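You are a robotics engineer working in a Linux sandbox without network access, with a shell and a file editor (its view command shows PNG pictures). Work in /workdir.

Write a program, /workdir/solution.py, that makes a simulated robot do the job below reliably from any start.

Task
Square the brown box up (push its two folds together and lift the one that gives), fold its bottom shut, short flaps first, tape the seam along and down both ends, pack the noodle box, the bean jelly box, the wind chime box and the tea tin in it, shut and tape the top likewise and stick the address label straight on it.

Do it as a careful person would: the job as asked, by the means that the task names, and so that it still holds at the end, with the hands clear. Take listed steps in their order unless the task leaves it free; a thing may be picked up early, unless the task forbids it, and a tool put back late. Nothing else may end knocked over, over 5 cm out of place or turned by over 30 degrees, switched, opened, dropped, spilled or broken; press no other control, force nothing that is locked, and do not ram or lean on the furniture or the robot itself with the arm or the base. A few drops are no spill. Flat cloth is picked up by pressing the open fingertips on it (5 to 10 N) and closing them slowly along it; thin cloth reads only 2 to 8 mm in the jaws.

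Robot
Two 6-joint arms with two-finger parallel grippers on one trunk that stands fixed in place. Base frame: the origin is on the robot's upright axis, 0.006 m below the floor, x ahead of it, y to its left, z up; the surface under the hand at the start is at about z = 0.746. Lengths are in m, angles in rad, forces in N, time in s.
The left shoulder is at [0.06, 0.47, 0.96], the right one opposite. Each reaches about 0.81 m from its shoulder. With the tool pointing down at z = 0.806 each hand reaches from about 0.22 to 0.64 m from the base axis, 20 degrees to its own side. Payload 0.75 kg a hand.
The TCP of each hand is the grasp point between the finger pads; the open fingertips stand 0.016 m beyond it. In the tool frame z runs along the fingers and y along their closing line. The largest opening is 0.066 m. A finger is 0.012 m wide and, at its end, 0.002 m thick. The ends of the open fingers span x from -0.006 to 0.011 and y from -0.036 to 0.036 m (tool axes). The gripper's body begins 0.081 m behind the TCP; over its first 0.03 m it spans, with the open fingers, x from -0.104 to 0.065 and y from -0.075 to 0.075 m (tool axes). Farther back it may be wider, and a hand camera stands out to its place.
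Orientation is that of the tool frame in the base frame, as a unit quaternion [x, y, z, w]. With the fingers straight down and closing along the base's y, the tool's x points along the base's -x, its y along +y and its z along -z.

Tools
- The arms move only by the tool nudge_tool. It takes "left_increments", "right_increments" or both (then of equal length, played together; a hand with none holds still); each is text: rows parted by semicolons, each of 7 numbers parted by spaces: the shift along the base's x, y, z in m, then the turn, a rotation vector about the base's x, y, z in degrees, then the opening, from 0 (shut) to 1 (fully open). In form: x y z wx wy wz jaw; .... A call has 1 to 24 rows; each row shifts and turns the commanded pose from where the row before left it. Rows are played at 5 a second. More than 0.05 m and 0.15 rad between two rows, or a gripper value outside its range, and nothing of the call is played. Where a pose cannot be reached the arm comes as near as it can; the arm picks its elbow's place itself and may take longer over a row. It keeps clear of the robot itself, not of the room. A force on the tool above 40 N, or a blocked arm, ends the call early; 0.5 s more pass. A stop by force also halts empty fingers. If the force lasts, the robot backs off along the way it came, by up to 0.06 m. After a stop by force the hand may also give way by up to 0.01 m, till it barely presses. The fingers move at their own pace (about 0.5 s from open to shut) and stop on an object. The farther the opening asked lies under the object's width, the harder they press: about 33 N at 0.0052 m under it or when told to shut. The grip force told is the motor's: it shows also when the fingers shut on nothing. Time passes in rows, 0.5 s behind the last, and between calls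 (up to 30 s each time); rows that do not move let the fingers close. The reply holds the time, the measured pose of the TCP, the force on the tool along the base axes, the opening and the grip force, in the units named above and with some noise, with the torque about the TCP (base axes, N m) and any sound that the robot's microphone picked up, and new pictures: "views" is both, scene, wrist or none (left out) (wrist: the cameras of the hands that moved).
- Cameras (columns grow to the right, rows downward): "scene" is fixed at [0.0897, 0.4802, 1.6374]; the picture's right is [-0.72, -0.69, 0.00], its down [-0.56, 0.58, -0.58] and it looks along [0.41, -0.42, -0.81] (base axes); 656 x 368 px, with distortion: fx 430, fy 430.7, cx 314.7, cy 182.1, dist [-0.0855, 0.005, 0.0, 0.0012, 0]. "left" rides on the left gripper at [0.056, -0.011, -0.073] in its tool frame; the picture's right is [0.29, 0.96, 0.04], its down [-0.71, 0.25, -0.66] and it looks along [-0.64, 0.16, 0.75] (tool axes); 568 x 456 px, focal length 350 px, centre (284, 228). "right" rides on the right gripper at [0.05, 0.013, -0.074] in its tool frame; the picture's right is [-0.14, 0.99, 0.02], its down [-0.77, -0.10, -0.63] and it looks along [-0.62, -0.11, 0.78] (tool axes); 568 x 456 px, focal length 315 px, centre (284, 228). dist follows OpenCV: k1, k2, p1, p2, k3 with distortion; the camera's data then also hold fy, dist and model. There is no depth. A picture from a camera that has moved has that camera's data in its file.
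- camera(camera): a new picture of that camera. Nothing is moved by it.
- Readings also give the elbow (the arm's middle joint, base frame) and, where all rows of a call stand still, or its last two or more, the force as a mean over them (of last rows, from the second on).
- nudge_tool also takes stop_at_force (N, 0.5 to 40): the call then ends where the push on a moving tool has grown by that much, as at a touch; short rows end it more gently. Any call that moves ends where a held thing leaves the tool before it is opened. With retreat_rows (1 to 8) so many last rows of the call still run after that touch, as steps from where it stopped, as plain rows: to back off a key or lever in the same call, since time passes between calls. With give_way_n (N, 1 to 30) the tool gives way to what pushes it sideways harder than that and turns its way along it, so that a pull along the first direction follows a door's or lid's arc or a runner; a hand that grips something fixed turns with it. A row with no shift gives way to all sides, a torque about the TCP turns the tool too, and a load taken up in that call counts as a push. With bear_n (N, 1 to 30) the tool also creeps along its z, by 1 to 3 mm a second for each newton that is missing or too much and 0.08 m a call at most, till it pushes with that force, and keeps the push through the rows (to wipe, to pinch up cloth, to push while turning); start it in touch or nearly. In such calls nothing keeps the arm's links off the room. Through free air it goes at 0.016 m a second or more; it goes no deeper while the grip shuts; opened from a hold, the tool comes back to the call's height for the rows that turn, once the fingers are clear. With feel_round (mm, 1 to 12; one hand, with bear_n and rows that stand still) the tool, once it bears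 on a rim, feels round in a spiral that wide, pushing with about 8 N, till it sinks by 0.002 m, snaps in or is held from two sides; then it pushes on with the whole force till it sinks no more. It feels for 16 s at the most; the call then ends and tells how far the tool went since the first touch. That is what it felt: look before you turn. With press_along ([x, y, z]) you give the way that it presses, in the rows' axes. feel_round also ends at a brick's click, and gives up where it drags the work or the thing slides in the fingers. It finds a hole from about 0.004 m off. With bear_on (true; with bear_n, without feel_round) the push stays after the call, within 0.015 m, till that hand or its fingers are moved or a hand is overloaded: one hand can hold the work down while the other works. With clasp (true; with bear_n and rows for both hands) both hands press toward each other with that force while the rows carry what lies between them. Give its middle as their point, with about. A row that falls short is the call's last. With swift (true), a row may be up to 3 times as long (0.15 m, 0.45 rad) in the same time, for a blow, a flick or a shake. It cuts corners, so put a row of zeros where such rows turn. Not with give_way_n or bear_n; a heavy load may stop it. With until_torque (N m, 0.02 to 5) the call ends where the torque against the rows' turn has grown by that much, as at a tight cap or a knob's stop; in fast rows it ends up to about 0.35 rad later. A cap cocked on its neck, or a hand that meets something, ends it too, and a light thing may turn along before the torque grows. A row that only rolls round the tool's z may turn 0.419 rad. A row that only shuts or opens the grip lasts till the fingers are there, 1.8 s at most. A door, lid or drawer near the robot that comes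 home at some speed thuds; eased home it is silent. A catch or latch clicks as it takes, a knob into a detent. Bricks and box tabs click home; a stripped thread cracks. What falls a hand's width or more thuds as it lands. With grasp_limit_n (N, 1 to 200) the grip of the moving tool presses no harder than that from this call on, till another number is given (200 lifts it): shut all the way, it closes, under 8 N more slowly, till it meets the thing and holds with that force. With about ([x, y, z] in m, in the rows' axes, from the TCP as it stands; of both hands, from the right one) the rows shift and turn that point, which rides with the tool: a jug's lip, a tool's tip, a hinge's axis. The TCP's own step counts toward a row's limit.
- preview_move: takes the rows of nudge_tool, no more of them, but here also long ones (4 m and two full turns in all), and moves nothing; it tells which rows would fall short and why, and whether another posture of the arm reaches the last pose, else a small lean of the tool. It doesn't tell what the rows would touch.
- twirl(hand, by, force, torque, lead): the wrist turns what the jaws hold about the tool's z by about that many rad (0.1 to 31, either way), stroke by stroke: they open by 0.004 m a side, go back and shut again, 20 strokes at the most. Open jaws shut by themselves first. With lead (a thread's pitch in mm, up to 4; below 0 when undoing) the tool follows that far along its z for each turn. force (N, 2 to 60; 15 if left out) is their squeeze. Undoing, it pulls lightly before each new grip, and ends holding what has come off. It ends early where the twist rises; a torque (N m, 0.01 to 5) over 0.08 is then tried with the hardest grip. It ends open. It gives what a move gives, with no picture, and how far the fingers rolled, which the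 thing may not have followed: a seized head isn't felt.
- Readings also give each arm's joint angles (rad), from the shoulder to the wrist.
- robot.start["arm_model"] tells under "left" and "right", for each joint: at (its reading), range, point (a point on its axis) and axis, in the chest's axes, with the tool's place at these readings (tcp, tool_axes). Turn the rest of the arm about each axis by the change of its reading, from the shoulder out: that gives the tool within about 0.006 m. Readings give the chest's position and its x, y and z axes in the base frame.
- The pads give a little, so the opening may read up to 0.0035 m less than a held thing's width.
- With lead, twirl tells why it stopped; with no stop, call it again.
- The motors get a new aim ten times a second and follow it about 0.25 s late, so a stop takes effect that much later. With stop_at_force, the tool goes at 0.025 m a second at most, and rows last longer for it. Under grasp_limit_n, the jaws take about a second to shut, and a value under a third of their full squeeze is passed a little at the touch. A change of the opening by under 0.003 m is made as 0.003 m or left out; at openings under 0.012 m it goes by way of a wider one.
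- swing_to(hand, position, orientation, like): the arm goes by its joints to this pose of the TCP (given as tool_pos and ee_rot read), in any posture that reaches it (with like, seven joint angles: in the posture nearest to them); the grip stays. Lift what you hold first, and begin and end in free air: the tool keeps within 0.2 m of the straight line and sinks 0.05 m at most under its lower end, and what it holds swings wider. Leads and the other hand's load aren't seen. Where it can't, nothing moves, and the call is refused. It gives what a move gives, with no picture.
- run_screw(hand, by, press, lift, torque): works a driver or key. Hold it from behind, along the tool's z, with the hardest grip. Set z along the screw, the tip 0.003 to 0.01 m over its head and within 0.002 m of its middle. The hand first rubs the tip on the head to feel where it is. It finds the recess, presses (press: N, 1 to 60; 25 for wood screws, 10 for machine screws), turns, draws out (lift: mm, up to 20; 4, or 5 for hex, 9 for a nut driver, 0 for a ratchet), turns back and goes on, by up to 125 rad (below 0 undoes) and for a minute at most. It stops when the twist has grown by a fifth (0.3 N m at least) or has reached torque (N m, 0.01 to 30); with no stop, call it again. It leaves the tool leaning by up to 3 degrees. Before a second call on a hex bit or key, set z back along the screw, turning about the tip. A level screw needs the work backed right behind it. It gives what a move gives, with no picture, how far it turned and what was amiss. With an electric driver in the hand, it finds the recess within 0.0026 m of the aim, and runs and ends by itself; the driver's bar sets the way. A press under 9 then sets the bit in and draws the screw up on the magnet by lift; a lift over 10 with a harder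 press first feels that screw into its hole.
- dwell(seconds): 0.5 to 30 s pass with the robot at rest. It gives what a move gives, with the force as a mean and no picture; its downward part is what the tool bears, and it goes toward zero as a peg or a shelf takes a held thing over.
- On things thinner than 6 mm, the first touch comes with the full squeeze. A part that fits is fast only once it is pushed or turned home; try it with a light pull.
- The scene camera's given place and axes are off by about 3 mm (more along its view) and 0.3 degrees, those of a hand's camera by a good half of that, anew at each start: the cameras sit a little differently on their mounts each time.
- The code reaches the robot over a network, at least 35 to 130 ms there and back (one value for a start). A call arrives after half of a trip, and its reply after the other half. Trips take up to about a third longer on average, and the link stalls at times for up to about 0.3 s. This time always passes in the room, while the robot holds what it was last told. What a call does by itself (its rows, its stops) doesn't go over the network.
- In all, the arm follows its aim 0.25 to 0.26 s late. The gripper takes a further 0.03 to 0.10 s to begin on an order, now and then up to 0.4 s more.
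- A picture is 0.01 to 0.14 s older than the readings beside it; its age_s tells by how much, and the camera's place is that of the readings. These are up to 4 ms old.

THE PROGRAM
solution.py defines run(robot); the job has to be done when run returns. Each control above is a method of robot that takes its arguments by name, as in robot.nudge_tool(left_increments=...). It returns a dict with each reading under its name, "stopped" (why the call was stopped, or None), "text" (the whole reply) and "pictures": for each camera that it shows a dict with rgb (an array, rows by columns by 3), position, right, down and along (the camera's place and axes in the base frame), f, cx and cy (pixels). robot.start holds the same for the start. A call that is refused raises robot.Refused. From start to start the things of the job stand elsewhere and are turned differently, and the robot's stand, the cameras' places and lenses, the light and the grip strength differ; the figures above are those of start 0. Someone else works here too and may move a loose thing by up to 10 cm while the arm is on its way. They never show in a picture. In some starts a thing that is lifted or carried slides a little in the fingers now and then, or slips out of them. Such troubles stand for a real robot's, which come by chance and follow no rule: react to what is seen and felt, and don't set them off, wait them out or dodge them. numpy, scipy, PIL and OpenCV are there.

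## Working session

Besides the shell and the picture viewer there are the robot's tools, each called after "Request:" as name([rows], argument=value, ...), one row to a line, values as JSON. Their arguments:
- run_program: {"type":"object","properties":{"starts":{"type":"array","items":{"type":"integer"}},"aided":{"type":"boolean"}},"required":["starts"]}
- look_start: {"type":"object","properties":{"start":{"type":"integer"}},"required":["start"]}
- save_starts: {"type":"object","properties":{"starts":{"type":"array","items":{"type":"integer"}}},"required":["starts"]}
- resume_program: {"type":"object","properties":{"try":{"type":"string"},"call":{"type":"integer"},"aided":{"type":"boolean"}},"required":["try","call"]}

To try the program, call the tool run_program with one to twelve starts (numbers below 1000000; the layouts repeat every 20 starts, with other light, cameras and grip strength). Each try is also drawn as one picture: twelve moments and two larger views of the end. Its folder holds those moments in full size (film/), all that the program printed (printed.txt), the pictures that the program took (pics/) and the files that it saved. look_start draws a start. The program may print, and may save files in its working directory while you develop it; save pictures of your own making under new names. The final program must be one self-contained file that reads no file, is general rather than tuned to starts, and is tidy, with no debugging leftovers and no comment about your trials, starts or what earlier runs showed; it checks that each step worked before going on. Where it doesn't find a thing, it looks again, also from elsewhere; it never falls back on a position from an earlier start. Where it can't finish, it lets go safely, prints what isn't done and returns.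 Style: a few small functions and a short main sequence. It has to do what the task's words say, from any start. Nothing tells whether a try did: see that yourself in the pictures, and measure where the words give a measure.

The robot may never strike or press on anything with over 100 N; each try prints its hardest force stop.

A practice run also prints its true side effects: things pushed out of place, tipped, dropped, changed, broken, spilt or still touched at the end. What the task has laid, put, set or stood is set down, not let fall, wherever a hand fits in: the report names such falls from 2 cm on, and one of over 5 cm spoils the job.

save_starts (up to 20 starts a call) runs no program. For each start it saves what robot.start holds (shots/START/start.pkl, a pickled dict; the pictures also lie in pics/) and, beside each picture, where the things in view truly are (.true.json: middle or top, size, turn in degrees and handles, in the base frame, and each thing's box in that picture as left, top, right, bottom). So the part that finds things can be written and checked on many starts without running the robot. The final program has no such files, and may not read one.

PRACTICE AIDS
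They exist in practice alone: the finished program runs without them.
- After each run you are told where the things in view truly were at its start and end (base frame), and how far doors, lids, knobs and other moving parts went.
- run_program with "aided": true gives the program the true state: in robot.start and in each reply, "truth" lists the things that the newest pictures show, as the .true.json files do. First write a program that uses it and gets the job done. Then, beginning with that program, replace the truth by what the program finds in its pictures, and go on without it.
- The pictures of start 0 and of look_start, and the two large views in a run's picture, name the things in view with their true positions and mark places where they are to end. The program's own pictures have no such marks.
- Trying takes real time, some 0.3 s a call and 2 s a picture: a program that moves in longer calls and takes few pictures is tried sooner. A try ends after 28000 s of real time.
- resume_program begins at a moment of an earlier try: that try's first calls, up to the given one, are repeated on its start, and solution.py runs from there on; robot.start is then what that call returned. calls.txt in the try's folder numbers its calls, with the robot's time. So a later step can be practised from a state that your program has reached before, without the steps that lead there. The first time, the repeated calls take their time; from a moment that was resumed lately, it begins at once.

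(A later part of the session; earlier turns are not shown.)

```bash
cd /workdir && cat src/d_things.py src/e_bench.py
```

```text
# ---------------------------------------------------------------- the things of the job

BROWN = tinted(36, 13, 0.26, 0.62)
CARD, FLAP = 0.004, 0.0813
SHORT, LONG = [0, 2], [1, 3]  # the walls, counted round the box from the one on its +x side
HALF = (0.115, 0.08, 0.115, 0.08)  # from the box's middle to the inside of each wall
HINGE = (0.0465, 0.0505, 0.0465, 0.0505)  # from the middle of each wall to its flaps
END, SIDE, TOP = HALF[0] + CARD, HALF[1] + CARD, HINGE[1] + CARD  # the outside of the shut box, from its middle
ACROSS = -90  # the yaw at which each hand has one end of the box before it
ASLANT = -37  # the yaw at which the right hand can go all along the seam


class Carton:
    """The brown box. Its x runs along the seams and its z toward the end that is being worked on."""

    def __init__(self, T, corner=2.0, upper=(0, 0, 0, 0), lower=(0, 0, 0, 0)):
        self.T, self.corner = T, corner  # the corner angle is 90 when the box is square
        self.upper, self.lower = vec(*upper), vec(*lower)  # how far each flap is folded inward

    def wall(self, k):
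        """The frame in the middle of a wall's inner face, with x outward."""
        if k in SHORT:
            return self.T @ turn(Z, 90 * k) @ level(HALF[k], 0, 0, self.corner - 90)
        return self.T @ turn(Z, 90 * k) @ shift(HALF[k] * sin(self.corner), -HALF[k] * cos(self.corner), 0)

    def walls(self):
        return [span(self.wall(k), (0, -HALF[k - 1], -HINGE[k]), (CARD, HALF[k - 1], HINGE[k])) for k in range(4)]

    def rim(self, k, end=1):
        return self.wall(k) @ shift(0, 0, end * HINGE[k])

    def hinge(self, k, end=1):
        """The frame in the middle of a flap's crease, with the flap along its z and x out of its outer face."""
        return self.rim(k, end) @ turn(Y, -self.upper[k] if end > 0 else self.lower[k])

    def flaps(self, end):
        return [span(self.hinge(k, end), (0, 0.0027 - HALF[k - 1], 0), (CARD, HALF[k - 1] - 0.0027, end * FLAP))
                for k in range(4)]

    def blocks(self):
        return self.walls() + self.flaps(1) + self.flaps(-1)

    def holds(self, thing):
        return self.lower.min() > 45 and np.all(np.abs((inv(self.T) @ thing.T)[:2, 3]) < HALF[:2])

    def at(self, T):
        return Carton(T, self.corner, self.upper, self.lower)

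    def resting(self, height):
        """The same box, raised or lowered so that it rests on that height."""
        return self.at(shift(0, 0, height - min(block.corners[:, 2].min() for block in self.blocks())) @ self.T)


def lying_carton(x, y, table, yaw, corner):
    return Carton(level(x, y, table + CARD + HALF[1] * sin(corner), yaw) @ turn(X, 90), corner)


BLUE, WINE = tinted(217, 12, 0.3), tinted(-1, 16, 0.27, 0.62)
CREAM = both(tinted(48, 16, 0.11, 0.3), lambda view: ramp(view.lightness, 0.4, 0.55))
GREEN, GOLD, MINT = tinted(103, 20, 0.2), tinted(52, 12, 0.25), tinted(145, 18, 0.15)
RED, ORANGE = tinted(2, 13, 0.62), tinted(35, 11, 0.75)


class Kind:
    """A loose thing. Its frame is on the table; the fingers close along its y."""

    size, yaws = vec(), range(0, 180, 5)
    spins, pitches = (0, 180), (0, 10, -10, 20, -20, 15, 25, 30, -30, 38, 45, 52, 60)  # how the hand may be turned and leant on it
    force, weight, merged = 12, 1.0, True

    def __init__(self, name, colour, **traits):
        self.__dict__.update(name=name, colour=colour, **traits)

    def bulk(self, size):
        """The room that it takes up."""
        return [Block(shift(0, 0, size[2] / 2), size, CUBE if len(self.yaws) > 1 else DRUM)]

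    def body(self, size):
        """The parts whose outline, in its colour, tells exactly where it is."""
        return self.bulk(size)

    @cached_property
    def marks(self):
        """The parts, with their colours, that tell it from other things."""
        return [(self.bulk(self.size)[0], filled(self.colour))]

    def hold(self, size):
        """Where the fingertips take it."""
        return vec(0, 0, size[2] - 0.018)

    def openings(self, size):
        return [min(size[1] + play, OPEN) for play in (0.015, 0.009)]


class Thing(namedtuple("Thing", "kind T size")):
    def blocks(self):
        return [block.moved(self.T) for block in self.kind.bulk(self.size)]

    def body(self):
        return [block.moved(self.T) for block in self.kind.body(self.size)]

    def moved(self, T):
        return self._replace(T=T @ self.T)

    def lying(self):
        return self._replace(T=level(*self.T[:3, 3], yaw_of(self.T)))


def patch(width, height, shape=CUBE):
    return Block(shift(0, 0, height), vec(width, width, 0), shape)


NOODLES = Kind("noodle box", BLUE, size=vec(0.17, 0.05, 0.032))
JELLY = Kind("bean jelly box", WINE, size=vec(0.125, 0.044, 0.03))
CHIME = Kind("wind chime box", either(CREAM, white), size=vec(0.055, 0.055, 0.054), spins=(0, 90, 180, 270),
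             yaws=range(0, 90, 5), marks=[(patch(0.054, 0.02), filled(CREAM)), (patch(0.024, 0.054), printed)], merged=False,
             body=lambda size: [Block(shift(0, 0, size[2] / 2), size), Block(shift(0, 0, size[2]), size * (1, 1, 0))])
TIN = Kind("tea tin", either(GREEN, GOLD), size=vec(0.05, 0.05, 0.07), spins=range(0, 360, 30), yaws=(0,),
           marks=[(patch(0.05, 0.015, DRUM), filled(GREEN)), (patch(0.05, 0.066, DRUM), filled(GOLD))])
GOODS = (NOODLES, JELLY, CHIME, TIN)

HANDLE = span(BASE, (-0.1524, -0.0267, 0.0153), (-0.0236, -0.0073, 0.0427))
ROLL = span(BASE, (-0.017, -0.045, 0.005), (0.091, 0.063, 0.054), DRUM)
HUB = span(BASE, (-0.001, -0.029, 0.054), (0.075, 0.047, 0.055), DRUM)
ROLLER = span(BASE, (0.1295, -0.0625, 0.003), (0.1535, -0.0385, 0.055), DRUM)
NOSE = span(BASE, (0.06, -0.055, 0.0), (0.14, -0.015, 0.055))
GUN = Kind("tape gun", either(RED, ORANGE), yaws=range(0, 360, 6), spins=(180, 175, 185, 170, 190), force=200, weight=4.7,
           marks=[(HUB, RED), (HANDLE, RED)], body=lambda size: [ROLL, HANDLE], openings=lambda size: [0.04],
           bulk=lambda size: [ROLL, ROLLER, NOSE, HANDLE], hold=lambda size: vec(-0.033, -0.017, 0.021))

SHEET = span(BASE, (-0.038, -0.057, 0.075), (0.038, 0.057, 0.0755))
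HEADER = span(BASE, (-0.038, 0.037, 0.075), (0.038, 0.057, 0.075))
FEEDER = span(BASE, (-0.06, -0.033, 0), (0.06, 0.085, 0.075))
LABEL = Kind("address label", either(white, MINT), yaws=range(0, 360, 6), body=lambda size: [SHEET],
             marks=[(SHEET, either(white, MINT)), (HEADER, MINT), (FEEDER, filled(dark))], bulk=lambda size: [SHEET, FEEDER])


# ---------------------------------------------------------------- looking

CEILING = 0.085  # nothing loose stands higher on the table; the hands travel above it
DEPTH = 0.47  # of the part of the table that is worked on
SWING = 0.165  # the radius that the box needs to be turned round
SPOTS = {"left": [(0.43, 0.0), (0.35, 0.3), (0.58, 0.3), (0.42, 0.48)], "right": [(0.43, -0.06), (0.33, -0.33), (0.52, -0.42)]}


def slight(change):
    return pose(change[:3], rot(change[3:]))


class Bench(Motion):
    """The robot with what it knows of the table and of the things on it."""

    def __init__(self, robot):
        super().__init__(robot)
        self.table = shift(0.3, 0, 0.746)  # a pose on its front edge, with x inward
        self.clutter = np.zeros((1, 3))  # places where the table was not seen to be bare
        self.box, self.things = None, {}
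        self.gun_place = None  # where the tape gun is to be put back, while it is away from there
        self.scene_camera = Block(camera_pose(robot.start["pictures"]["scene"]), vec(0.12, 0.06, 0.06))
        self.scene_error, self.greys = BASE, {}

    def room(self):
        """The robot's platform, the scene camera, the back of the table and the wall on its left."""
        return [span(BASE, (-0.4, -0.6, 0), (0.178, 0.6, 0.83)), self.scene_camera,
                span(self.table, (DEPTH + 0.02, -1, 0), (1, 1, 0.3)), span(self.table, (-1, 0.61, 0), (1, 1, 1))]

    def top(self, height=0.0):
        return span(self.table, (0, -1, -0.3), (1, 1, height))

    def loose(self, but=None):
        return [block for kind, thing in self.things.items() if kind is not but for block in thing.blocks()]

    def carton(self):
        return self.box.blocks() if self.box else []

    @cached_property
    def work_spot(self):
        """The place nearest to the robot where the box can be turned round on the table."""
        def drawback(spot):
            return norm(spot - wanted) - 4 * clearance(vec(*spot, self.table[2, 3])[None], self.things[LABEL].blocks(), SWING)

        wanted = vec(max(0.44, self.table[0, 3] + 0.135), -0.025)
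        return min((wanted + (x, y) for x in np.arange(0, 0.04, 0.01) for y in np.arange(-0.06, 0.06, 0.01)), key=drawback)

    def headroom(self, T):
        """How far a hand at T has to rise to be above all that is around it, with what it holds."""
        near = [block for block in self.carton() if block.gaps(T[None, :3, 3]) < 0.15]
        return max(max(block.corners[:, 2].max() for block in near + [self.top(CEILING)]) + 0.07 - T[2, 3], 0.04)

    def reach(self, arm, plan):
        """Bring the hand to the first pose of a plan."""
        if plan.cost > 2:
            raise Trouble(f"the {arm.name} hand has no room or no reach")
        arm.opening = arm.opening if arm.cargo else plan.opening
        self.travel(arm, plan.q, self.room() + self.carton() + [self.top(CEILING)])

    def snap(self, arm=None):
        """A picture by a hand's camera or by the scene camera."""
        name = arm.name if arm else "scene"
        self.wait(0.5)
        view = View(self.robot.camera(camera=name)["pictures"][name], self.arms, arm)
        view.correct(self.scene_error)
        self.greys[name] = (self.greys.get(name, [np.ones((1, 3))]) + [view.table_grey(self.table[2, 3])])[:10]
        view.white = np.median(np.vstack(self.greys[name]), axis=0)
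        return view

    def look(self, arm, target, side=0, elevation=55, distance=0.33, roll=0):
        """A picture of a point, taken about so far round from the arm's own direction and so steeply."""
        def way_of(opening, aside, steeper, farther):
            bearing = np.degrees(np.arctan2(*(target - arm.shoulder)[1::-1])) + (side + aside) * arm.sign
            gaze = (turn(Z, bearing) @ turn(Y, elevation + steeper))[:3, 0]
            eye = pointing(target - (distance + farther) * gaze, gaze, np.cross(Z, gaze)) @ turn(Z, roll * arm.sign)
            return [eye @ inv(pointing(arm.camera[:3, 3], (0.005, 0, 0.03) - arm.camera[:3, 3], Y))]

        other = self.other(arm)
        blocks = self.room() + self.carton() + [self.top(CEILING + 0.02)] + other.blocks(other.q)
        self.reach(arm, arm.choose(way_of, blocks, opening=[OPEN], aside=(0, 15, -15, 30, -30), steeper=(0, -8, 8, -16, 20, 32),
                                   farther=(0, 0.04, 0.08)))
        return self.snap(arm)

    def scan(self):
        """Pictures of the whole table."""
        views = []
        for arm in self.free_arms():
            views += [self.look(arm, vec(*spot, self.table[2, 3]), 0, 62, 0.43) for spot in SPOTS[arm.name]]
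            self.park(arm)
        return views + [self.snap()]

    def park(self, arm):
        self.reach(arm, Plan(0, PARKED, None, OPEN, None))

    def calibrate(self, views):
        """Find the flat box, and learn from pictures of it how far off the joints' readings and the cameras are."""
        flat = span(shift(0, 0, self.table[2, 3]), (-0.195, -0.13, 0), (0.195, 0.13, 0.01))
        x, y, yaw = search(views, [(flat, BROWN)], [view.hidden() for view in views], range(-180, 0, 4))[0]
        close = []
        for arm in self.arms:
            for side, elevation, roll in ((45, 55, -30), (0, 45, -90), (0, 52, 0), (-45, 55, 30), (0, 45, 90)):
                close.append(self.look(arm, vec(x, y, flat.T[2, 3]), side, elevation, 0.36, roll))
            self.park(arm)
        close.append(self.snap())

        def blocks_of(values):
            self.scene_error = slight(values[4:10])
            for arm, errors in zip(self.arms, values[10:].reshape(2, 12)):
                arm.offset, arm.mount_error = errors[:6], slight(errors[6:])
            for view in close:
                view.correct(self.scene_error)
            return lying_carton(*values[:4], 2).blocks()

        per_arm = [0.025, 0.004, 0.004, 0.05, 0.03, 0.04, 0.0015, 0.0015, 0.0025, 0.003, 0.003, 0.003]
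        doubt = vec(0.02, 0.02, 0.012, 5, 0.003, 0.003, 0.005, 0.005, 0.005, 0.005, *per_arm * 2)
        result = fit(close, blocks_of, vec(x, y, self.table[2, 3], yaw, *[0] * 30), doubt, BROWN,
                     [view.hidden() for view in close], (70, 40, 20, 8, 4, 2))
        blocks_of(result.values)
        for view in views:
            view.correct(self.scene_error)
        self.box, self.table = lying_carton(*result.values[:4], 2), shift(self.table[0, 3], 0, result.values[2])
        return result

    def find_edge(self, views):
        """Find the table's front edge, before which the floor shows dark."""
        seen = from_above(views, dark, [view.hidden() for view in views], self.table[2, 3])
        darkness = np.nansum(seen - 0.5, 0) / (np.isfinite(seen).sum(0) + 0.5) * (np.abs(MAP[..., 1]) < 0.42)
        yaws, depths = np.arange(-15, 16), np.arange(0, 0.5, MAP_CELL)
        before = np.cumsum([np.histogram(MAP @ turn(Z, yaw)[:3, 0], depths, weights=darkness)[0] for yaw in yaws], axis=1)
        i, j = np.unravel_index(before.argmax(), before.shape)
        self.table = turn(Z, yaws[i]) @ shift(depths[j + 1], 0, self.table[2, 3])

    def locate(self, kind, views, near=None):
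        """The likeliest place of a thing in the views, and the share of its outline that agrees with it."""
        allowed = np.all(np.abs(apply(inv(self.table), MAP)[..., :2] - (DEPTH / 2, 0)) < (DEPTH / 2, 0.6), axis=2)
        if near:
            allowed &= np.linalg.norm(MAP[..., :2] - near.T[:2, 3], axis=2) < 0.15
        marks = [(block.moved(shift(0, 0, self.table[2, 3])), colour) for block, colour in kind.marks]
        places = search(views, marks, [view.hidden() for view in views], kind.yaws, allowed)
        return max((self.refine(Thing(kind, level(x, y, self.table[2, 3], yaw), kind.size), views) for x, y, yaw in places),
                   key=lambda found: found[1])

    def refine(self, thing, views, size_doubt=0.05, reaches=(16, 10, 5, 3, 2)):
        def thing_of(values):
            return Thing(kind, level(*values[:2], thing.T[2, 3], values[2]), values[3:])

        kind = thing.kind
        result = fit(views, lambda values: thing_of(values).body(),
                     vec(*thing.T[:2, 3], yaw_of(thing.T), *thing.size), vec(0.015, 0.015, 15, *kind.size * size_doubt),
                     kind.colour, [view.hidden() for view in views], reaches, kind.merged)
        return thing_of(result.values), result.share

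    def find(self, kind):
        """Look closely at a thing: where it was, then from other sides, then wherever a scan shows it."""
        likely = self.things[kind]
        for sides in ((-25, 25), (50, 0), (-25, 25), (-50, 0)):
            views = [self.look(self.nearest_arm(likely.T), likely.T[:3, 3] + 0.03 * Z, side, 58, 0.3) for side in sides]
            found, share = self.locate(kind, views, likely)
            if share > 0.62:
                self.things[kind] = found
                return found
            if sides[0] > 0:
                likely = self.locate(kind, self.scan())[0]
        raise Trouble(f"the {kind.name} is not to be found")

    def free_arms(self):
        return [arm for arm in self.arms if not (arm.busy or arm.cargo)]

    def nearest_arm(self, T):
        return min(self.free_arms(), key=lambda arm: norm(T[:3, 3] - arm.shoulder))

    def find_box(self, corner=0.1, flaps=0.1):
        """Look at the box, which is about as expected, from both sides. The arguments tell how unsure its angles are."""
        def box_of(values):
            T = shift(*values[:2], 0) @ pose(old.T[:3, 3]) @ turn(Z, values[2]) @ pose(0, old.T[:3, :3])
            return Carton(T, old.corner + values[3], old.upper + values[4:8], old.lower + values[8:]).resting(self.table[2, 3])

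        def blocks_of(values):
            return box_of(values).blocks()

        old, views, guess = self.box, [], np.zeros(12)
        doubt, colour = vec(0.02, 0.02, 8, corner, *[flaps] * 4, *[3] * 4), either(BROWN, ORANGE)
        for side, elevation in ((0, 45), (25, 35), (-25, 55)):
            views += [self.look(arm, box_of(guess).T[:3, 3], side, elevation, 0.38) for arm in self.free_arms()] + [self.snap()]
            hidden = [view.hidden(self.loose()) for view in views]
            if side:
                guess = rough_fit(views, blocks_of, doubt * (8, 8, 5, 4, 8, 8, 8, 8, 1, 1, 1, 1), colour, hidden)
            fit_from = partial(fit, views, blocks_of, doubt=doubt, colour=colour, hidden=hidden, reaches=(40, 24, 12, 6, 3, 2))
            result = fit_from(guess)
            if result.share < 0.85:
                result = max(result, fit_from(result.values), key=lambda result: result.share)
            if result.share > 0.7:
                self.box = box_of(result.values)
                return self.box
        raise Trouble("the box is not as it should be")

    def survey(self):
        """Find the table and everything on it."""
        for arm in self.arms:
            self.swing(arm, PARKED)
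        for _ in range(3):
            views = self.scan()
            if self.calibrate(views).share > 0.7:
                break
        else:
            raise Trouble("the flat box is not to be found")
        self.find_edge(views)
        for kind in (*GOODS, GUN, LABEL):
            self.things[kind], share = self.locate(kind, views)
            if share < 0.5:
                self.find(kind)
        self.find_clutter(views)

    def look_round(self):
        """See whether any of the things outside the box has been moved."""
        views = self.scan()
        for kind in [kind for kind, thing in self.things.items() if not self.box.holds(thing)]:
            found, share = self.locate(kind, views)
            if share > 0.6:
                self.things[kind] = found

    def find_clutter(self, views):
        """Note where the table is not seen to be bare: evenly grey, all the way from its front edge or from the box."""
        def bare(view):
            shade = cv2.GaussianBlur(np.log(view.lightness + 0.05), (0, 0), 1.2)
            even = (cv2.morphologyEx(shade, cv2.MORPH_GRADIENT, np.ones((5, 5))) < 0.05) & (view.tint[1] < 0.14)
            patches = cv2.connectedComponents(cv2.erode(np.uint8(even), np.ones((5, 5))))[1]
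            start = view.cover([block.corners for block in surely_table]) > 0
            return np.where(start.any(), np.isin(patches, patches[start]) & (patches > 0), np.nan)

        known, cells = self.loose() + self.carton(), MAP + self.table[2, 3] * Z
        surely_table = [span(self.table, (0.02, y, 0), (0.04, y + 0.1, 0)) for y in np.arange(-0.5, 0.4, 0.1)]
        surely_table.append(Block(self.box.T, vec(0.3, 0, 0.35)))
        seen = from_above(views, bare, [view.hidden(known) for view in views], self.table[2, 3])
        gaps = np.min([block.gaps(np.vstack(cells)) for block in known], axis=0).reshape(seen[0].shape)
        covered = np.uint8((np.nansum(seen - 0.3, 0) <= 0) & (gaps > 0.025))
        self.clutter = cells[cv2.morphologyEx(covered, cv2.MORPH_OPEN, np.ones((13, 13))) > 0][::3]
```

```bash
cd /workdir && cat src/f_hands.py src/i_label.py src/j_main.py
```

```text
# ---------------------------------------------------------------- taking and putting things

ABOVE = CEILING + 0.03


def raised(T, height):
    return shift(0, 0, height) @ T


def hold_on(thing, spin):
    """The level frame at the place where the fingertips take a thing."""
    return thing.T @ shift(thing.kind.hold(thing.size)) @ turn(Z, spin)


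def grasp(hold, pitch, roll=0, along=0):
    return tip_at(hold @ turn(X, roll), (along, 0, 0), (sin(pitch), 0, -cos(pitch)), Y)


def over(arm, T, height):
    """The pose so high over T; near the end of its reach the hand leans back there."""
    tip = pose((T @ TIP)[:3, 3])
    lean = np.interp(norm(apply(raised(T, height), -HAND * Z) - arm.shoulder), (0.51, 0.58), (0, 16))
    return raised(tip @ turn(unit(np.cross(tip[:3, 3] - arm.shoulder, Z)), lean) @ inv(tip) @ T, height)


def feel_table(bench, arm):
    """Lower the fingertips in small steps till they are held up, and tell how high they are then."""
    def lowest(T):
        return arm.hand_points(T, arm.opening)[:, 2].min()

    for height in bench.table[2, 3] + np.arange(0.002, -0.014, -0.002):
        bench.go(arm, raised(arm.aim, height - lowest(arm.aim)), speed=0.03)
        if lowest(arm.at) > height + 0.005:
            break
    return lowest(arm.at)


def take(bench, arm, kind, plan):
    """Check from close by that a thing is still there, and shut the fingers on it."""
    if not bench.other(arm).busy:
        bench.park(bench.other(arm))
    bench.reach(arm, plan)
    thing, (spin, pitch, roll, along) = bench.things[kind], (plan.choice.get(name, 0) for name in ("spin", "pitch", "roll", "along"))
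    bench.go(arm, raised(grasp(hold_on(thing, spin), pitch, roll, along), 0.045))
    bench.settle(arm)
    seen, share = bench.refine(thing, [bench.snap(arm)], 0.001, (30, 16, 8, 4, 3))
    if share < 0.4 or max(apart(seen.T, thing.T) / (0.012, 0.12)) > 1:
        raise Missed(f"the {kind.name} has moved")
    T = grasp(hold_on(seen, spin), pitch, roll, along)
    bench.go(arm, raised(T, 0.032), speed=0.05)
    bench.settle(arm)
    bench.go(arm, T, speed=0.04)
    bench.grip([arm], 0, kind.force)
    squarely = spin if kind is TIN else round(spin / 90) * 90
    arm.carry(seen.moved(inv(grasp(hold_on(seen, squarely), pitch, 0, along))))
    if abs(arm.width - np.ptp(arm.cargo[-1].corners[:, 1])) > 0.006:
        raise Missed(f"the fingers did not shut well on the {kind.name}")
    bench.things[kind] = seen


def release(bench, arm, T, opening):
    """Let go of what the hand holds, which has come to rest with the tool at T."""
    bench.grip([arm], opening)
    bench.things[arm.held.kind] = arm.held.moved(T).lying()
    arm.carry()


def let_go(bench, arm):
    """Open the hand and draw it back and up."""
    arm.carry()
    bench.grip([arm], min(arm.width + 0.012, OPEN))
    arm.busy, back = False, raised(arm.aim @ shift(0, 0, -0.04), 0.01)
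    with suppress(Trouble):
        bench.go(arm, back, speed=0.06)
        bench.go(arm, over(arm, back, bench.headroom(back)))


def again(bench, attempt, *arguments):
    """Make an attempt at handling a thing, and make it anew where the thing was missed."""
    for last in (False, False, False, True):
        try:
            return attempt(bench, *arguments)
        except Missed:
            if last:
                raise
            let_go(bench, min(bench.arms, key=lambda arm: (arm.busy, not arm.cargo, arm.at[2, 3])))


def way_to_move(bench, thing, moves):
    """The arm and the best plan for moving a thing. Each move is a function from its hold to where that may go."""
    def way_of(opening, spin, pitch, roll, along, move):
        here, there = grasp(hold_on(thing, spin), pitch, roll, along), grasp(move(hold_on(thing, spin)), pitch, 0, along)
        return [over(arm, here, ABOVE), here, over(arm, there, bench.headroom(there)), raised(there, 0.04), there]

    def plan_for(along):
        return arm.choose(way_of, bench.room() + beside, bench.carton() + bench.loose() + [bench.top()], [2] * (kind is not GUN),
                          opening=kind.openings(thing.size), spin=kind.spins, pitch=kind.pitches, roll=(0, 12, -12),
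                          along=[along], move=moves)

    kind, arm = thing.kind, bench.nearest_arm(thing.T)
    beside = [block for block in bench.loose(kind) if not bench.box.holds(block)]
    plan = plan_for(0)
    if plan.cost > 1.3 and kind in (NOODLES, JELLY):
        plan = min(plan, plan_for(-0.033), key=lambda plan: plan.cost)
    return arm, plan


def put(bench, arm, way, opening):
    """Bring what the hand holds down by a way of three poses, and leave it there."""
    if arm.held.kind is not GUN:
        bench.reach(arm, Plan(0, arm.effort(way)[1], way, opening, None))
        bench.go(arm, way[1], speed=0.07)
        bench.settle(arm)
    bench.go(arm, raised(way[2], -0.003), speed=0.03)
    release(bench, arm, way[2], min(opening, arm.width + 0.012))
    bench.go(arm, way[1], way[0], speed=0.07)


def transfer(bench, kind, arm, plan):
    """Lift a thing over to another place; the heavy gun is slid there."""
    take(bench, arm, kind, plan)
    if kind is not GUN:
        bench.go(arm, raised(arm.aim, 0.035), plan.way[0], speed=0.05)
    put(bench, arm, plan.way[2:], plan.opening)


def obstacles(bench, kind):
    """What a thing that is set down on the table has to keep away from."""
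    return bench.loose(kind) + bench.carton() + bench.room() + [span(bench.table, (-1, -1, -1), (-0.015, 1, 1))]


def opened_box(bench):
    """The box as it will stand to be packed."""
    return Carton(level(*bench.work_spot, bench.table[2, 3] + TOP, ASLANT), 90, (-38, -50) * 2, (90,) * 4)


def on_spot(bench, thing):
    """How far a thing reaches into the room that the box needs on its work spot."""
    return SWING - clearance(vec(*bench.work_spot, thing.T[2, 3])[None], thing.blocks(), SWING)


def slide_gun(bench, points):
    """Move the gun just out of the way of a hand that is to pass through the points."""
    gun, others = bench.find(GUN), obstacles(bench, GUN)
    bench.gun_place = bench.gun_place or gun
    own = np.vstack([block.skin for block in gun.blocks()])
    avoided = np.vstack([points[points[:, 2] < own[:, 2].max() + 0.01], bench.clutter])
    steps = [vec(cos(bearing), sin(bearing), 0) * length for bearing in range(0, 360, 15) for length in np.arange(0.02, 0.15, 0.015)]
    steps.sort(key=lambda step: norm(step) - 20 * min(clearance(avoided - step, gun.blocks()) + 0.01,
                                                      clearance(own + step, others), 0.022))
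    transfer(bench, GUN, *way_to_move(bench, gun, [shift(step).dot for step in steps[:3]]))


def set_aside(bench, kind, points=np.zeros((1, 3))):
    """Move a thing to where it is easy to get at, and out of the way of a hand that is to pass through the points."""
    def drawback(T):
        own, room = thing._replace(T=T).blocks()[0], Block(T @ shift(0, 0, 0.085), vec(thing.size[0], 0.1, 0.17))
        return (0.1 * abs(norm(T[:2, 3] - shoulder) - 0.4) + 0.002 * np.sum(own.gaps(bench.clutter) < 0.002)
                + 2 * on_spot(bench, thing._replace(T=T)) - clearance(room.skin, others, 0.05)
                - 20 * clearance(own.skin, others, 0.014) - 3 * clearance(points, [own], 0.025))

    thing = bench.find(kind)
    shoulder, others = bench.nearest_arm(thing.T).shoulder[:2], obstacles(bench, kind) + opened_box(bench).blocks()
    places = [min((level(*shoulder, bench.table[2, 3], -np.sign(shoulder[1]) * bearing) @ level(out, 0, 0, yaw)
                   for bearing in range(-8, 50, 4)), key=drawback)
              for out in np.arange(0.25, 0.56, 0.025) for yaw in (0, -30, 30, -60, 60)]
    places += [shift(*step, 0) @ thing.T for step in itertools.product(np.linspace(-0.05, 0.05, 11), repeat=2)]
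    places.sort(key=drawback)
    moves = [lambda hold, T=T: T @ shift(kind.hold(thing.size)) for T in places[:25] if drawback(T) < drawback(places[0]) + 0.03]
    transfer(bench, kind, *way_to_move(bench, thing, moves))


def make_room(bench, points):
    points = points[points[:, 2] < bench.table[2, 3] + CEILING]
    for kind, thing in bench.things.items():
        if kind is not LABEL and len(points) and not bench.box.holds(thing) and clearance(points, thing.blocks()) < 0.006:
            again(bench, slide_gun, points) if kind is GUN else again(bench, set_aside, kind, points)


Each = namedtuple("Each", "left right")  # a stage that differs between the hands


def prepare(bench, hands, stages, **ranges):
    """Bring the hands to the first of some stages; hands[arm](arm, *stage, **choice) is the pose of each at a stage.

    For each hand the choice from the ranges is made that suits all stages best, and things that are in the way even
    so are first set aside. The result is a function that takes the hands on through stages, in step.
    """
    def way_of(arm, through, **choice):
        return [hands[arm](arm, *getattr(stage, arm.name, stage), **choice) for stage in through]

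    def best(arm, blocks):
        return arm.choose(partial(way_of, arm, stages), bench.room() + blocks, [bench.top()], **ranges)

    def advance(further, speed=0.07):
        bench.move({arm: way_of(arm, further, **choices[arm]) for arm in hands}, speed)

    for arm in hands:
        if best(arm, bench.loose()).cost > 0.6:
            plan = best(arm, bench.things[LABEL].blocks())
            make_room(bench, np.vstack([arm.hand_points(T, plan.opening) for T in densely(plan.way)]))
    choices = {}
    for arm in hands:
        plan = best(arm, bench.loose())
        bench.reach(arm, plan)
        choices[arm] = plan.choice
    return advance


# ---------------------------------------------------------------- the label

LABEL_PLACE = level(0, -0.039, TOP, -90)  # on the near flap, along the seam, as the leaflet shows


def on_label(sheet, y, z, pitch, spin):
    """The left hand at the near end of a label, with one finger over it and one under it."""
    return tip_at(sheet, (0, y, z), (0, cos(pitch), -sin(pitch)), spin * Z)


def take_label(bench):
    def way_of(opening, pitch, spin):
        sheet = bench.things[LABEL].T @ SHEET.T
        return [on_label(sheet, y, z, pitch, spin) for y, z in ((-0.08, 0.075), (-0.075, 0.01), (-0.043, -0.002), (-0.06, 0.02), (-0.1, 0.11))]

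    arm = bench.left
    bench.find(LABEL)
    plan = arm.choose(way_of, bench.room() + bench.carton() + bench.loose(LABEL), opening=[0.033], pitch=(25, 32, 40), spin=(1, -1))
    bench.reach(arm, plan)
    bench.go(arm, plan.way[1])
    bench.settle(arm)
    bench.go(arm, plan.way[2], speed=0.04)
    bench.grip([arm], 0)
    bench.go(arm, *plan.way[3:], speed=0.05)
    return plan.choice["spin"]


def label_error(bench, place, slope):
    """How the label lies against its place, with its far end on the box and its near end raised by about that slope."""
    def sheet(values):
        far_end = shift(SHEET.size * Y / 2)
        return [SHEET._replace(T=place @ level(*values[:2], 0.01 * sin(slope), values[2]) @ far_end @ turn(X, -values[3]) @ inv(far_end))]

    for side in (15, -15):
        view = bench.look(bench.right, place[:3, 3], side, 60, 0.3)
        result = fit([view], sheet, vec(0, 0, 0, slope), vec(0.012, 0.012, 10, 0.1 + slope / 10), LABEL.colour, [view.hidden()],
                     (40, 20, 10, 5, 3))
        if result.share > 0.35:
            return level(*result.values[:2], 0, result.values[2])
    raise Missed("the label is not seen over the box")


def offer_label(bench, place):
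    """Bring the label's far end down on its place. The result gives the hand's pose at a point along the label."""
    def hand(y, z):
        return on_label(aim, y, z, 30, spin)

    arm, spin, aim = bench.left, take_label(bench), place
    stages = (-0.05, 0.13), (-0.021, 0.07), (-0.023, 0.055), (-0.03, 0.04), (-0.035, 0.025)
    bench.reach(arm, arm.choose(lambda opening: [hand(*stage) for stage in stages], [], opening=[0]))
    for _ in range(3):
        bench.go(arm, *(hand(*stage) for stage in stages[1:]), speed=0.04)
        error = label_error(bench, place, 18)
        if max(np.abs(vec(*error[:2, 3], yaw_of(error))) / (0.005, 0.012, 2)) < 1:
            return hand
        bench.go(arm, hand(*stages[1]), speed=0.04)
        aim = aim @ inv(error)
    raise Trouble("the label does not come straight")


def stick_label(bench):
    """Hold the label's far end down, draw the fingers off its near end, and press it on all over."""
    def dab(x, y):
        T = tip_at(place, (x, y, 0), (-sin(30), 0, -cos(30)), -Y)
        return [raised(T, 0.012), T, right.pressing(T, -7 * Z)]

    left, right = bench.arms
    place = bench.box.T @ LABEL_PLACE
    hand = again(bench, offer_label, place)
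    above, *down = dab(0, 0.04)
    bench.reach(right, right.choose(lambda opening: [raised(above, 0.05), *down], [], opening=[0]))
    bench.go(right, *down, speed=0.04)
    bench.grip([left], 0.013)
    bench.go(left, hand(-0.047, 0.027), hand(-0.072, 0.03), hand(-0.14, 0.09), speed=0.04)
    for y, x in itertools.product(np.linspace(0.044, -0.044, 5), (-0.02, 0.02)):
        bench.go(right, raised(right.at, 0.01), *dab(x, y), speed=0.05)
    bench.go(right, raised(right.at, 0.05))
    if abs(yaw_of(label_error(bench, bench.find_box().T @ LABEL_PLACE, 0))) > 5:
        raise Trouble("the label is not straight")


# ---------------------------------------------------------------- the job

def seal_bottom(bench):
    fold_long_flaps(bench)
    tape_seam(bench)


def seal_top(bench):
    shut_top(bench)
    tape_seam(bench)


def withdraw(bench):
    """Put back what the hands hold, and take them clear of the work."""
    for arm in bench.arms[::-1]:
        if arm.held and arm.width > 0.01:
            bench.go(arm, raised(arm.aim, 0.04), speed=0.05)
            if arm.held.kind is GUN:
                put_gun(bench)
            else:
                T = bench.things[arm.held.kind].T @ inv(arm.held.T)
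                put(bench, arm, [over(arm, T, ABOVE), raised(T, 0.04), T], OPEN)
        let_go(bench, arm)
    for arm in bench.arms:
        with suppress(Trouble):
            bench.park(arm)


def find_box_anew(bench, likely):
    for box in likely:
        with suppress(Trouble):
            bench.box = box
            return bench.find_box(corner=12, flaps=8)
    raise Trouble("the box is not to be found")


def persist(bench, step):
    """Take a step. Where it does not work, let go, look at the box again and begin the step anew."""
    before = bench.box
    for last in (False, False, True):
        try:
            return step(bench)
        except Trouble:
            withdraw(bench)
            if last:
                raise
            if before:
                find_box_anew(bench, [bench.box, before])
                bench.look_round()


JOB = {
    "finding the things": [Bench.survey],
    "squaring the box up": [lay_out_goods, square_up],
    "folding and taping the bottom": [stand_up, fold_short_flaps, turn_aslant, seal_bottom],
    "turning the box over": [swivel, lay_on_side, set_upright, turn_aslant, spread_flaps],
    **{"packing the " + kind.name: [partial(pack, kind=kind)] for kind in GOODS},
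    "shutting and taping the top": [seal_top],
    "sticking the label on": [stick_label],
}


def run(robot):
    bench, to_do = Bench(robot), list(JOB)
    try:
        while to_do:
            for step in JOB[to_do[0]]:
                persist(bench, step)
            to_do.pop(0)
        withdraw(bench)
    except Trouble as trouble:
        print(f"Stopped, because {trouble}. Not done: {', '.join(to_do) or 'nothing'}.")
```

```bash
cd /workdir && cat src/h_tape.py; cat dev/main_runner.py; cat dev/tr.py | head -120
```

```text
# ---------------------------------------------------------------- taping

DOWN_ENDS = 0.049  # how far the roller goes down each end
CANT = 0.035  # of the roller on the ends, which keeps the gun's side plate off the card


def way_to_lift(bench, gun):
    """The way down to the gun's handle and up again. Held flat, the gun would sag in the fingers, so its nose trails on the table."""
    def way_of(opening, spin, pitch):
        way = []
        for tilt in (0, 12, 24, 36, 48):
            move = nose @ turn(np.cross(Z, outward), tilt) @ inv(nose)
            lowest = min(block.corners[:, 2].min() for block in gun.moved(move).blocks())
            T = raised(move @ grasp(hold_on(gun, spin), pitch), gun.T[2, 3] - lowest)
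            way.append(shift(-outward * max(norm(apply(T, -HAND * Z) - arm.shoulder) - 0.45, 0) * ramp(tilt, 0, 30)) @ T)
        return [raised(way[0], ABOVE)] + way + [raised(way[-1], 0.05)]

    arm, nose = bench.right, pose((gun.T @ ROLLER.T)[:3, 3])
    outward = unit((hold_on(gun, 0)[:3, 3] - arm.shoulder) * (1, 1, 0))
    return arm.choose(way_of, bench.loose(GUN), opening=[0.04], spin=GUN.spins, pitch=[0])


def held_out(q, bend):
    """A posture in which the hand points level and the gun cannot sag, with the wrist rolled as in q."""
    return vec(0.3, -0.1, 1.6, -1.4, bend, q[5])


def check_gun(bench, from_left=False):
    """See how the gun sits in the fingers, since it may have slid or sagged in them."""
    def held(values):
        return gun.moved(TIP @ slight(values) @ inv(grasp(hold_on(gun, 180), 0) @ TIP))

    def blocks_of(values):
        return [block.moved(arm.at @ held(values).T) for block in (ROLL, HANDLE, ROLLER)]

    arm, gun, views = bench.right, bench.things[GUN], [bench.snap(bench.right)]
    hidden = [views[0].cover([span(arm.at @ TIP, (-0.007, -0.02, -0.024), (0.015, 0.02, 0.021)).corners]) > 0]
    if from_left:
        views.append(bench.snap(bench.left))
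        hidden.append(views[1].hidden(bench.carton(), cargo=False))
    result = max((fit(views, blocks_of, vec(0.003, 0, 0, 0, sag, 0), vec(0.008, 0.001, 0.002, 0.01, 0.1, 0.03), GUN.colour, hidden,
                      (40, 20, 10, 5, 3)) for sag in (0, -0.2, -0.45)), key=lambda result: result.share)
    if result.share < 0.3:
        raise Missed("the tape gun does not sit well in the fingers")
    arm.carry(held(result.values * (1, 0, 1, 0, 1, 0)))


def take_gun(bench):
    arm, plan = bench.right, way_to_lift(bench, bench.find(GUN))
    take(bench, arm, GUN, plan)
    bench.gun_place = bench.gun_place or bench.things[GUN]
    bench.go(arm, *plan.way[2:], speed=0.06)
    for bend in (1.6, -0.6):
        bench.travel(arm, held_out(arm.goal, bend), [])
    check_gun(bench)


def put_gun(bench):
    arm, plan = bench.right, way_to_lift(bench, bench.gun_place)
    q = arm.follow(plan.way, plan.q)[-1]
    bench.reach(arm, plan._replace(q=held_out(q, -0.6), cost=0))
    for posture in (held_out(q, 1.6), q):
        bench.travel(arm, posture, [])
    bench.go(arm, *(raised(T, 0.008) for T in plan.way[:0:-1]), plan.way[1], speed=0.06)
    release(bench, arm, plan.way[1], plan.opening)
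    bench.gun_place = None
    bench.go(arm, plan.way[0])


def hold_beside_seam(bench):
    """Move the left hand from astride the seam to the edge of the box, where the gun can pass it."""
    def way_of(opening, bearing, lean):
        T = tip_at(box.T @ level(-0.01, 0.066, TOP + 0.002, bearing), (0, 0, 0), (-sin(lean), 0, -cos(lean)), -Y)
        return [raised(T, 0.025), T]

    arm, box = bench.left, bench.box
    lane = span(box.T, (-0.4, -0.2, 0), (0.2, 0.045, 0.4))
    plan = arm.choose(way_of, [lane], opening=[0], bearing=(135, 125, 145, 115), lean=(42, 50, 58))
    bench.go(arm, raised(arm.at, 0.025), speed=0.06)
    arm.opening = plan.opening
    bench.travel(arm, plan.q, bench.carton())
    hold_down(bench, plan.way[1])


def twist_under(torque, squeeze):
    """How far the gun's handle turns between the fingers, which it pries apart."""
    twists = np.arange(20)
    return np.interp(torque, squeeze * (0.025 + 0.022 * sin(twists)) / cos(twists) ** 2, twists)


def run_tape(bench):
    """Roll the tape up the far end, along the seam and down the near end, and part it there."""
    def on_box(x, z, side, lean, force, gap=0.0):
        """The tool pose, the push and the roller's place in the tool frame. The side is 0 on the far end and 90 on top."""
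        outward = vec(cos(side), 0, sin(side))
        middle = vec(x, 0, TOP + z) + (ROLLER.size[0] / 2 + gap) * outward
        roller = box.T @ pointing(middle, -Y - CANT * cos(side) * X, X) @ turn(Z, lean)
        twist = twist_under(0.172 * force * (side == 0), arm.squeeze)
        T = roller @ inv(arm.held.T @ ROLLER.T) @ TIP @ turn(Z, twist) @ inv(TIP)
        return T, -force * box.T[:3, :3] @ outward, (inv(T) @ roller)[:3, 3]

    def roll(stages):
        """Go through the stages, and lead on where the tape's drag keeps the roller from the last one."""
        (T, _, point), (before, _, start) = on_box(*stages[-1]), on_box(*stages[-2])
        ahead, lead = unit(apply(T, point) - apply(before, start)), 0.0
        while lead < 0.025:
            bench.go(arm, *(shift(lead * ahead) @ arm.pressing(*on_box(*stage)) for stage in stages), speed=0.03)
            lag = (apply(T, point) - apply(arm.at, point)) @ ahead
            if lag < 0.005:
                return
            lead, stages = lead + lag, stages[-1:]
        raise Trouble("the tape gun is stuck")

    def up(lean):
        return [[(END, 0.05, 0, lean, 0, 0.03), (END, -DOWN_ENDS, 0, lean, 0, 0.02), (END, -DOWN_ENDS, 0, lean, 0, 0.008)],
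                [(END, z, 0, lean, 4.5) for z in np.linspace(-DOWN_ENDS, -0.005, 3)],
                [(END, 0, 0, lean, 0), (END, 0.022, 0, lean, 0)]]

    def onto(inset):
        return [(END - inset + 0.007, 0, 90, 2, 0, 0.008), (END - inset, 0, 90, 2, 0, 0.005), (END - inset, 0, 90, 2, 9)]

    def lands(inset):
        """Whether the roller comes down on the top, and not beyond its edge."""
        roll(onto(inset)[:2])
        bench.go(arm, arm.pressing(*on_box(*onto(inset)[2])), speed=0.03)
        height = (inv(box.T) @ arm.at @ arm.held.T @ ROLLER.T)[2, 3] - TOP
        print("landed", height)
        if height < 0.003:
            roll(up(2)[-1])
        return height >= 0.003

    arm, box = bench.right, bench.box
    along = [[(0.03, 0, 90, 3, 11), (-0.03, 0, 90, 12, 11), (-0.075, 0, 90, 24, 10), (0.006 - END, 0, 90, 36, 8)],
             [(0.002 - END, 0, 90, 45, 1), (-END, 0, 135, 52, 0, 0.005), (-END, -0.019, 180, 57, 0, 0.006)],
             [(-END, -0.019, 180, 57, 6), (-END, 0.002 - DOWN_ENDS, 180, 52, 6)],
             [(-END, -DOWN_ENDS, 180, 50, 0), (-END, -0.04, 180, 42, 0, 0.02), (-END, 0.07, 180, 30, 0, 0.05)]]
    bench.grip([arm], 0, 24)
    plan = arm.choose(lambda opening, lean: [arm.pressing(*on_box(*stage)) for stage in sum(up(lean) + [onto(0.01)] + along, [])],
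                      bench.room(), opening=[0], lean=(-3, -10, -20))
    bench.reach(arm, plan)
    check_gun(bench, from_left=True)
    for stages in up(plan.choice["lean"]):
        roll(stages)
    bench.grip([arm], 0)
    check_gun(bench, from_left=True)
    if not any(map(lands, (0.012, 0.02, 0.03))):
        raise Trouble("the tape gun does not get onto the box")
    roll([(0.085, 0, 90, 1, 10), (0.075, 0, 90, 0, 11)])
    hold_beside_seam(bench)
    for stages in along:
        roll(stages)


def is_taped(bench):
    """Whether tape is seen all along the seam and well down both ends."""
    def share(views, points):
        grid = apply(box.T, [points + y * Y for y in (-0.045, -0.008, 0.008, 0.045)])
        colours = np.log([sample(np.where(view.hidden()[..., None], np.nan, cv2.blur(view.rgb, (3, 3))), view.project(grid)) + 9
                          for view in views])
        contrast = np.linalg.norm(colours[:, [1, 2]].mean(1) - colours[:, [0, 3]].mean(1), axis=2)
        print(np.fmax.reduce(contrast).round(2))
        return np.mean(np.fmax.reduce(contrast) > 0.09)

    box, shares, views = bench.find_box(), [], []
    for arm, side in zip(bench.arms, (-20, 85)):
        end = vec(arm.sign * END, 0, TOP)
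        views.append(bench.look(arm, apply(box.T, end * 0.6), side, 40, 0.32))
        shares.append(share(views[-1:], np.linspace(end - 0.014 * Z, end - 0.04 * Z, 8)))
    return min(*shares, share(views, np.linspace((-0.105, 0, TOP), (0.105, 0, TOP), 22))) > 0.93


def tape_seam(bench):
    again(bench, take_gun)
    run_tape(bench)
    bench.go(bench.left, raised(bench.left.at, 0.04))
    bench.left.busy = False
    put_gun(bench)
    if not is_taped(bench):
        raise Trouble("the tape does not lie all along the seam")


import sys; sys.path.insert(0,'/workdir/dev')
from tr import *
steps=dict(zip('survey lay square stand short turn bottom swivel side upright turn2 spread noodles jelly chime tin top label'.split(),sum(JOB.values(),[])))
run=runner(steps,'label')
"""Wraps the program's functions so that they log against the truth."""
import sys,time; sys.path.insert(0,'/workdir/dev')
import lab; from lab import *
TRUE={'noodle box':('noodle box',90,180),'bean jelly box':('bean jelly box',90,180),'wind chime box':('wind chime box',0,90),'tea tin':('tea tin',0,1e-3),'tape gun':('red tape gun',0,360),'address label':('address label',0,360)}
def wrapm(owner,name):
    def deco(f):
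        old=getattr(owner,name); setattr(owner,name,lambda *a,**k:f(old,*a,**k))
    return deco
def off(b,t):
    n,dy,per=TRUE[t.kind.name]; tr=b.robot.truth.get(n)
    return f"{n.split()[-2]} {np.r_[(t.T[:2,3]-tr['centre'][:2])*1e3,wrap(yaw_of(t.T)-tr['yaw']-dy,per)].round().astype(int)}" if tr else n
def short(c): return ' '.join(f"{k[:4]}={v:.3g}" if np.isscalar(v) else '' for k,v in (c or {}).items())
LAST={}
lab.print=lambda *a,**k: print(*a,**k) if k else log('  >',*[np.round(x,4) if isinstance(x,(float,np.ndarray)) else x for x in a])
@wrapm(lab,'fit')
def _(old,views,blocks_of,guess,doubt,colour,hidden,*a,**k):
    r=old(views,blocks_of,guess,doubt,colour,hidden,*a,**k); LAST.setdefault('fits',[]).append((r,views,blocks_of(r.values),hidden)); return r
def keep(b,tag):
    F=LAST.pop('fits',[])
    if F: r,views,blocks,hidden=max(F,key=lambda f:f[0].share); dump((r,[strip(v) for v in views],blocks,b),'fit_%03d_%s.pkl'%(b.robot.n,tag))
    return [int(f[0].share*100) for f in F]
def strip(v):
    w=View.__new__(View); w.__dict__={k:x for k,x in v.__dict__.items() if k not in('rgb','tint','lightness')}; return w
@wrapm(Bench,'locate')
def _(old,b,kind,views,near=None):
    LAST.pop('fits',0); t,s=old(b,kind,views,near); log('  locate',off(b,t),'%.2f'%s,'near' if near else '')
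    if near or s<.6: keep(b,kind.name.split()[-2])
    return t,s
@wrapm(Bench,'calibrate')
def _(old,b,views):
    r=old(b,views); from data import true_flatbox
    if b.robot.truth: log('  cal',((r.values[:4]-true_flatbox(b.robot.truth))*(1e3,1e3,1e3,1)).round(1),'%.2f'%r.share)
    dump(([strip(v) for v in views],b,b.robot.truth),'scan.pkl'); keep(b,'cal'); return r
@wrapm(Bench,'find_box')
def _(old,b,*a,**k):
    LAST.pop('fits',0); before=b.box
    try: return old(b,*a,**k)
    finally:
        s=f"  box {keep(b,'box')} moved {((b.box.T-before.T)[:2,3]*1e3).round()} {wrap(yaw_of(b.box.T)-yaw_of(before.T)):.0f} c={b.box.corner:.0f} {b.box.upper.round().astype(int)}"
        if b.robot.truth:
            T,c=true_box(b.robot); s+=f" err {((b.box.T-T)[:3,3]*1e3).round()} {wrap(yaw_of(b.box.T)-yaw_of(T),180):.1f} "+flaps_txt(b.robot.truth)
        log(s)
def flaps_txt(T):
    g=lambda n:'%.0f'%T[n]['now'] if n in T else '?'
    return 'c='+g('brown box left wall')+''.join(f" {e[0]}["+' '.join(g(f'brown box {w} {e} flap') for w in('right','back','left','front'))+']' for e in('bottom','top'))
@wrapm(Motion,'call')
def _(old,m,control,arms=(),**k):
    try: return old(m,control,arms,**k)
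    except Trouble as e: log('  !',m.robot.n,str(e)[:150]); raise
PERSIST=True
def logged(step,b):
    try: step(b)
    except Trouble as e: log('RETRY',b.robot.n,repr(e)[:100],'>'.join(f'{x.name}:{x.lineno}' for x in traceback.extract_tb(e.__traceback__) if '/src/' in x.filename)); raise
@wrapm(lab,'tape_seam')
def _(old,b):
    save(b,'shut2' if b.box.lower.min()>45 else 'shut1'); old(b)
@wrapm(lab,'overbend')
def _(old,b,*a):
    save(b,'pushed'); return old(b,*a)
def runner(steps,last=None):
    @guard
    def run(robot):
        if robot.start['clock']<.01:
            spy=Spy(robot); spy.truth={t['name']:t for t in robot.start.get('truth',[])}; b=Bench(spy); todo=list(steps)
        else:
            b,name=load(robot); name=dict(pushed='lay',long='shut1',see='bottom',flip='turn2').get(name,name)
            if name in('shut1','shut2'):
                lab.tape_seam(b); name='bottom' if name=='shut1' else 'top'; save(b,name)
                if name==last: return
            todo=list(steps)[list(steps).index(name)+1:]
        for name in todo:
            persist(b,partial(logged,steps[name])) if PERSIST else steps[name](b)
            save(b,name)
            if name=='label': withdraw(b)
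            if name==last: break
    return run
@wrapm(Bench,'reach')
def _(old,b,arm,plan):
    if plan.cost>float(os.environ.get('MIN',.7)) or VERBOSE and plan.cost and plan.way and len(plan.way)>1: log(f'  plan {arm.name} {plan.cost:.2f}',short(plan.choice),why(b,arm,plan))
    return old(b,arm,plan)
VERBOSE=False
def why(b,arm,plan):
    if plan.q is None or not plan.way or plan.cost<.3: return ''
    Q=list(itertools.accumulate(plan.way[1:], lambda near, T: arm.ik(T, near), initial=plan.q)); k=int(np.argmax([arm.strain(q) for q in Q]))
    G=[clearance(arm.hand_points(T,plan.opening),b.room()+[k for k in b.loose() if min(k.gaps(np.array([apply(W,TIP[:3,3]) for W in plan.way])))>0]) for T in plan.way]
    C=[clearance(apply(T,(lambda p:p[p[:,2]<-.03])(hand_skin(round(plan.opening,3)))),b.carton()) for T in plan.way]
    return f"(card {min(C)*1e3:.0f}@{np.argmin(C)} strain {arm.strain(Q[k]):.2f}@{k}/{len(Q)} d={norm(arm.links(Q[k])[1]-arm.shoulder):.3f} q={Q[k].round(1)}; gap {min(G)*1e3:.0f}@{np.argmin(G)})"
@wrapm(Bench,'refine')
def _(old,b,thing,views,*a):
    if a: LAST.pop('fits',0)
    t,s=old(b,thing,views,*a)
    if a: log('  close',off(b,t),'z%.0f'%((t.T[2,3]-b.robot.truth.get(TRUE[t.kind.name][0],{}).get('foot_top_z',[0])[0])*1e3),keep(b,'close'),'change',((t.T-thing.T)[:2,3]*1e3).round(1))
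    return t,s
@wrapm(lab,'slide_gun')
def _(old,b,points):
    T=b.things[GUN].T; log('  slide gun'); old(b,points); log('  by',(b.things[GUN].T-T)[:2,3])
@wrapm(lab,'set_aside')
def _(old,b,k,*r):
    log('  aside' if r else '  bring',k.name[:9],b.things[k].T[:2,3].round(2)); old(b,k,*r); log('  to',b.things[k].T[:2,3].round(2))
@wrapm(lab,'check_gun')
def _(old,b,**k):
    LAST.pop('fits',0)
    try: old(b,**k)
    finally:
        if 'fits' in LAST:
            r=max((f[0] for f in LAST['fits']),key=lambda r:r.share); log('  hold',keep(b,'hold'),(r.values*([1e3]*3+[57.3]*3)).round(1))
TRACE={}   # every, cams, upto: split slow moves and log after each part
def tipof(a,T=BASE): return (apply(inv(T)@a.at,TIP[:3,3])*1e3).round().astype(int)
@wrapm(Motion,'move')
def _(old,m,ways,speed=.1):
    n=len(next(iter(ways.values())))
    if not TRACE or speed>=.1: return old(m,ways,speed)
    k=TRACE.get('every',1)
    for i in range(0,n,k):
        old(m,{a:w[i:i+k] for a,w in ways.items()},speed); r=m.call('dwell',seconds=.5)
        T,c=true_box(m.robot,TRACE.get('cams',('scene',)))
        if 'show' in TRACE: log(f'   {min(i+k,n)}/{n} #{m.robot.n}',TRACE['show'](m,T,c,r))
        else: log(f'   {min(i+k,n)}/{n} #{m.robot.n}',flaps_txt(m.robot.truth),T[:3,3].round(3),'%.0f'%yaw_of(T),T[2,:3].round(2),*[f"{a.name[0]}{err(a).round().astype(int)}{np.round(r[a.name+'_contact_force']).astype(int)}" for a in ways])
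        TRACE['upto']=TRACE.get('upto',99)-1
        if TRACE['upto']<=0: raise Trouble('trace over')
```

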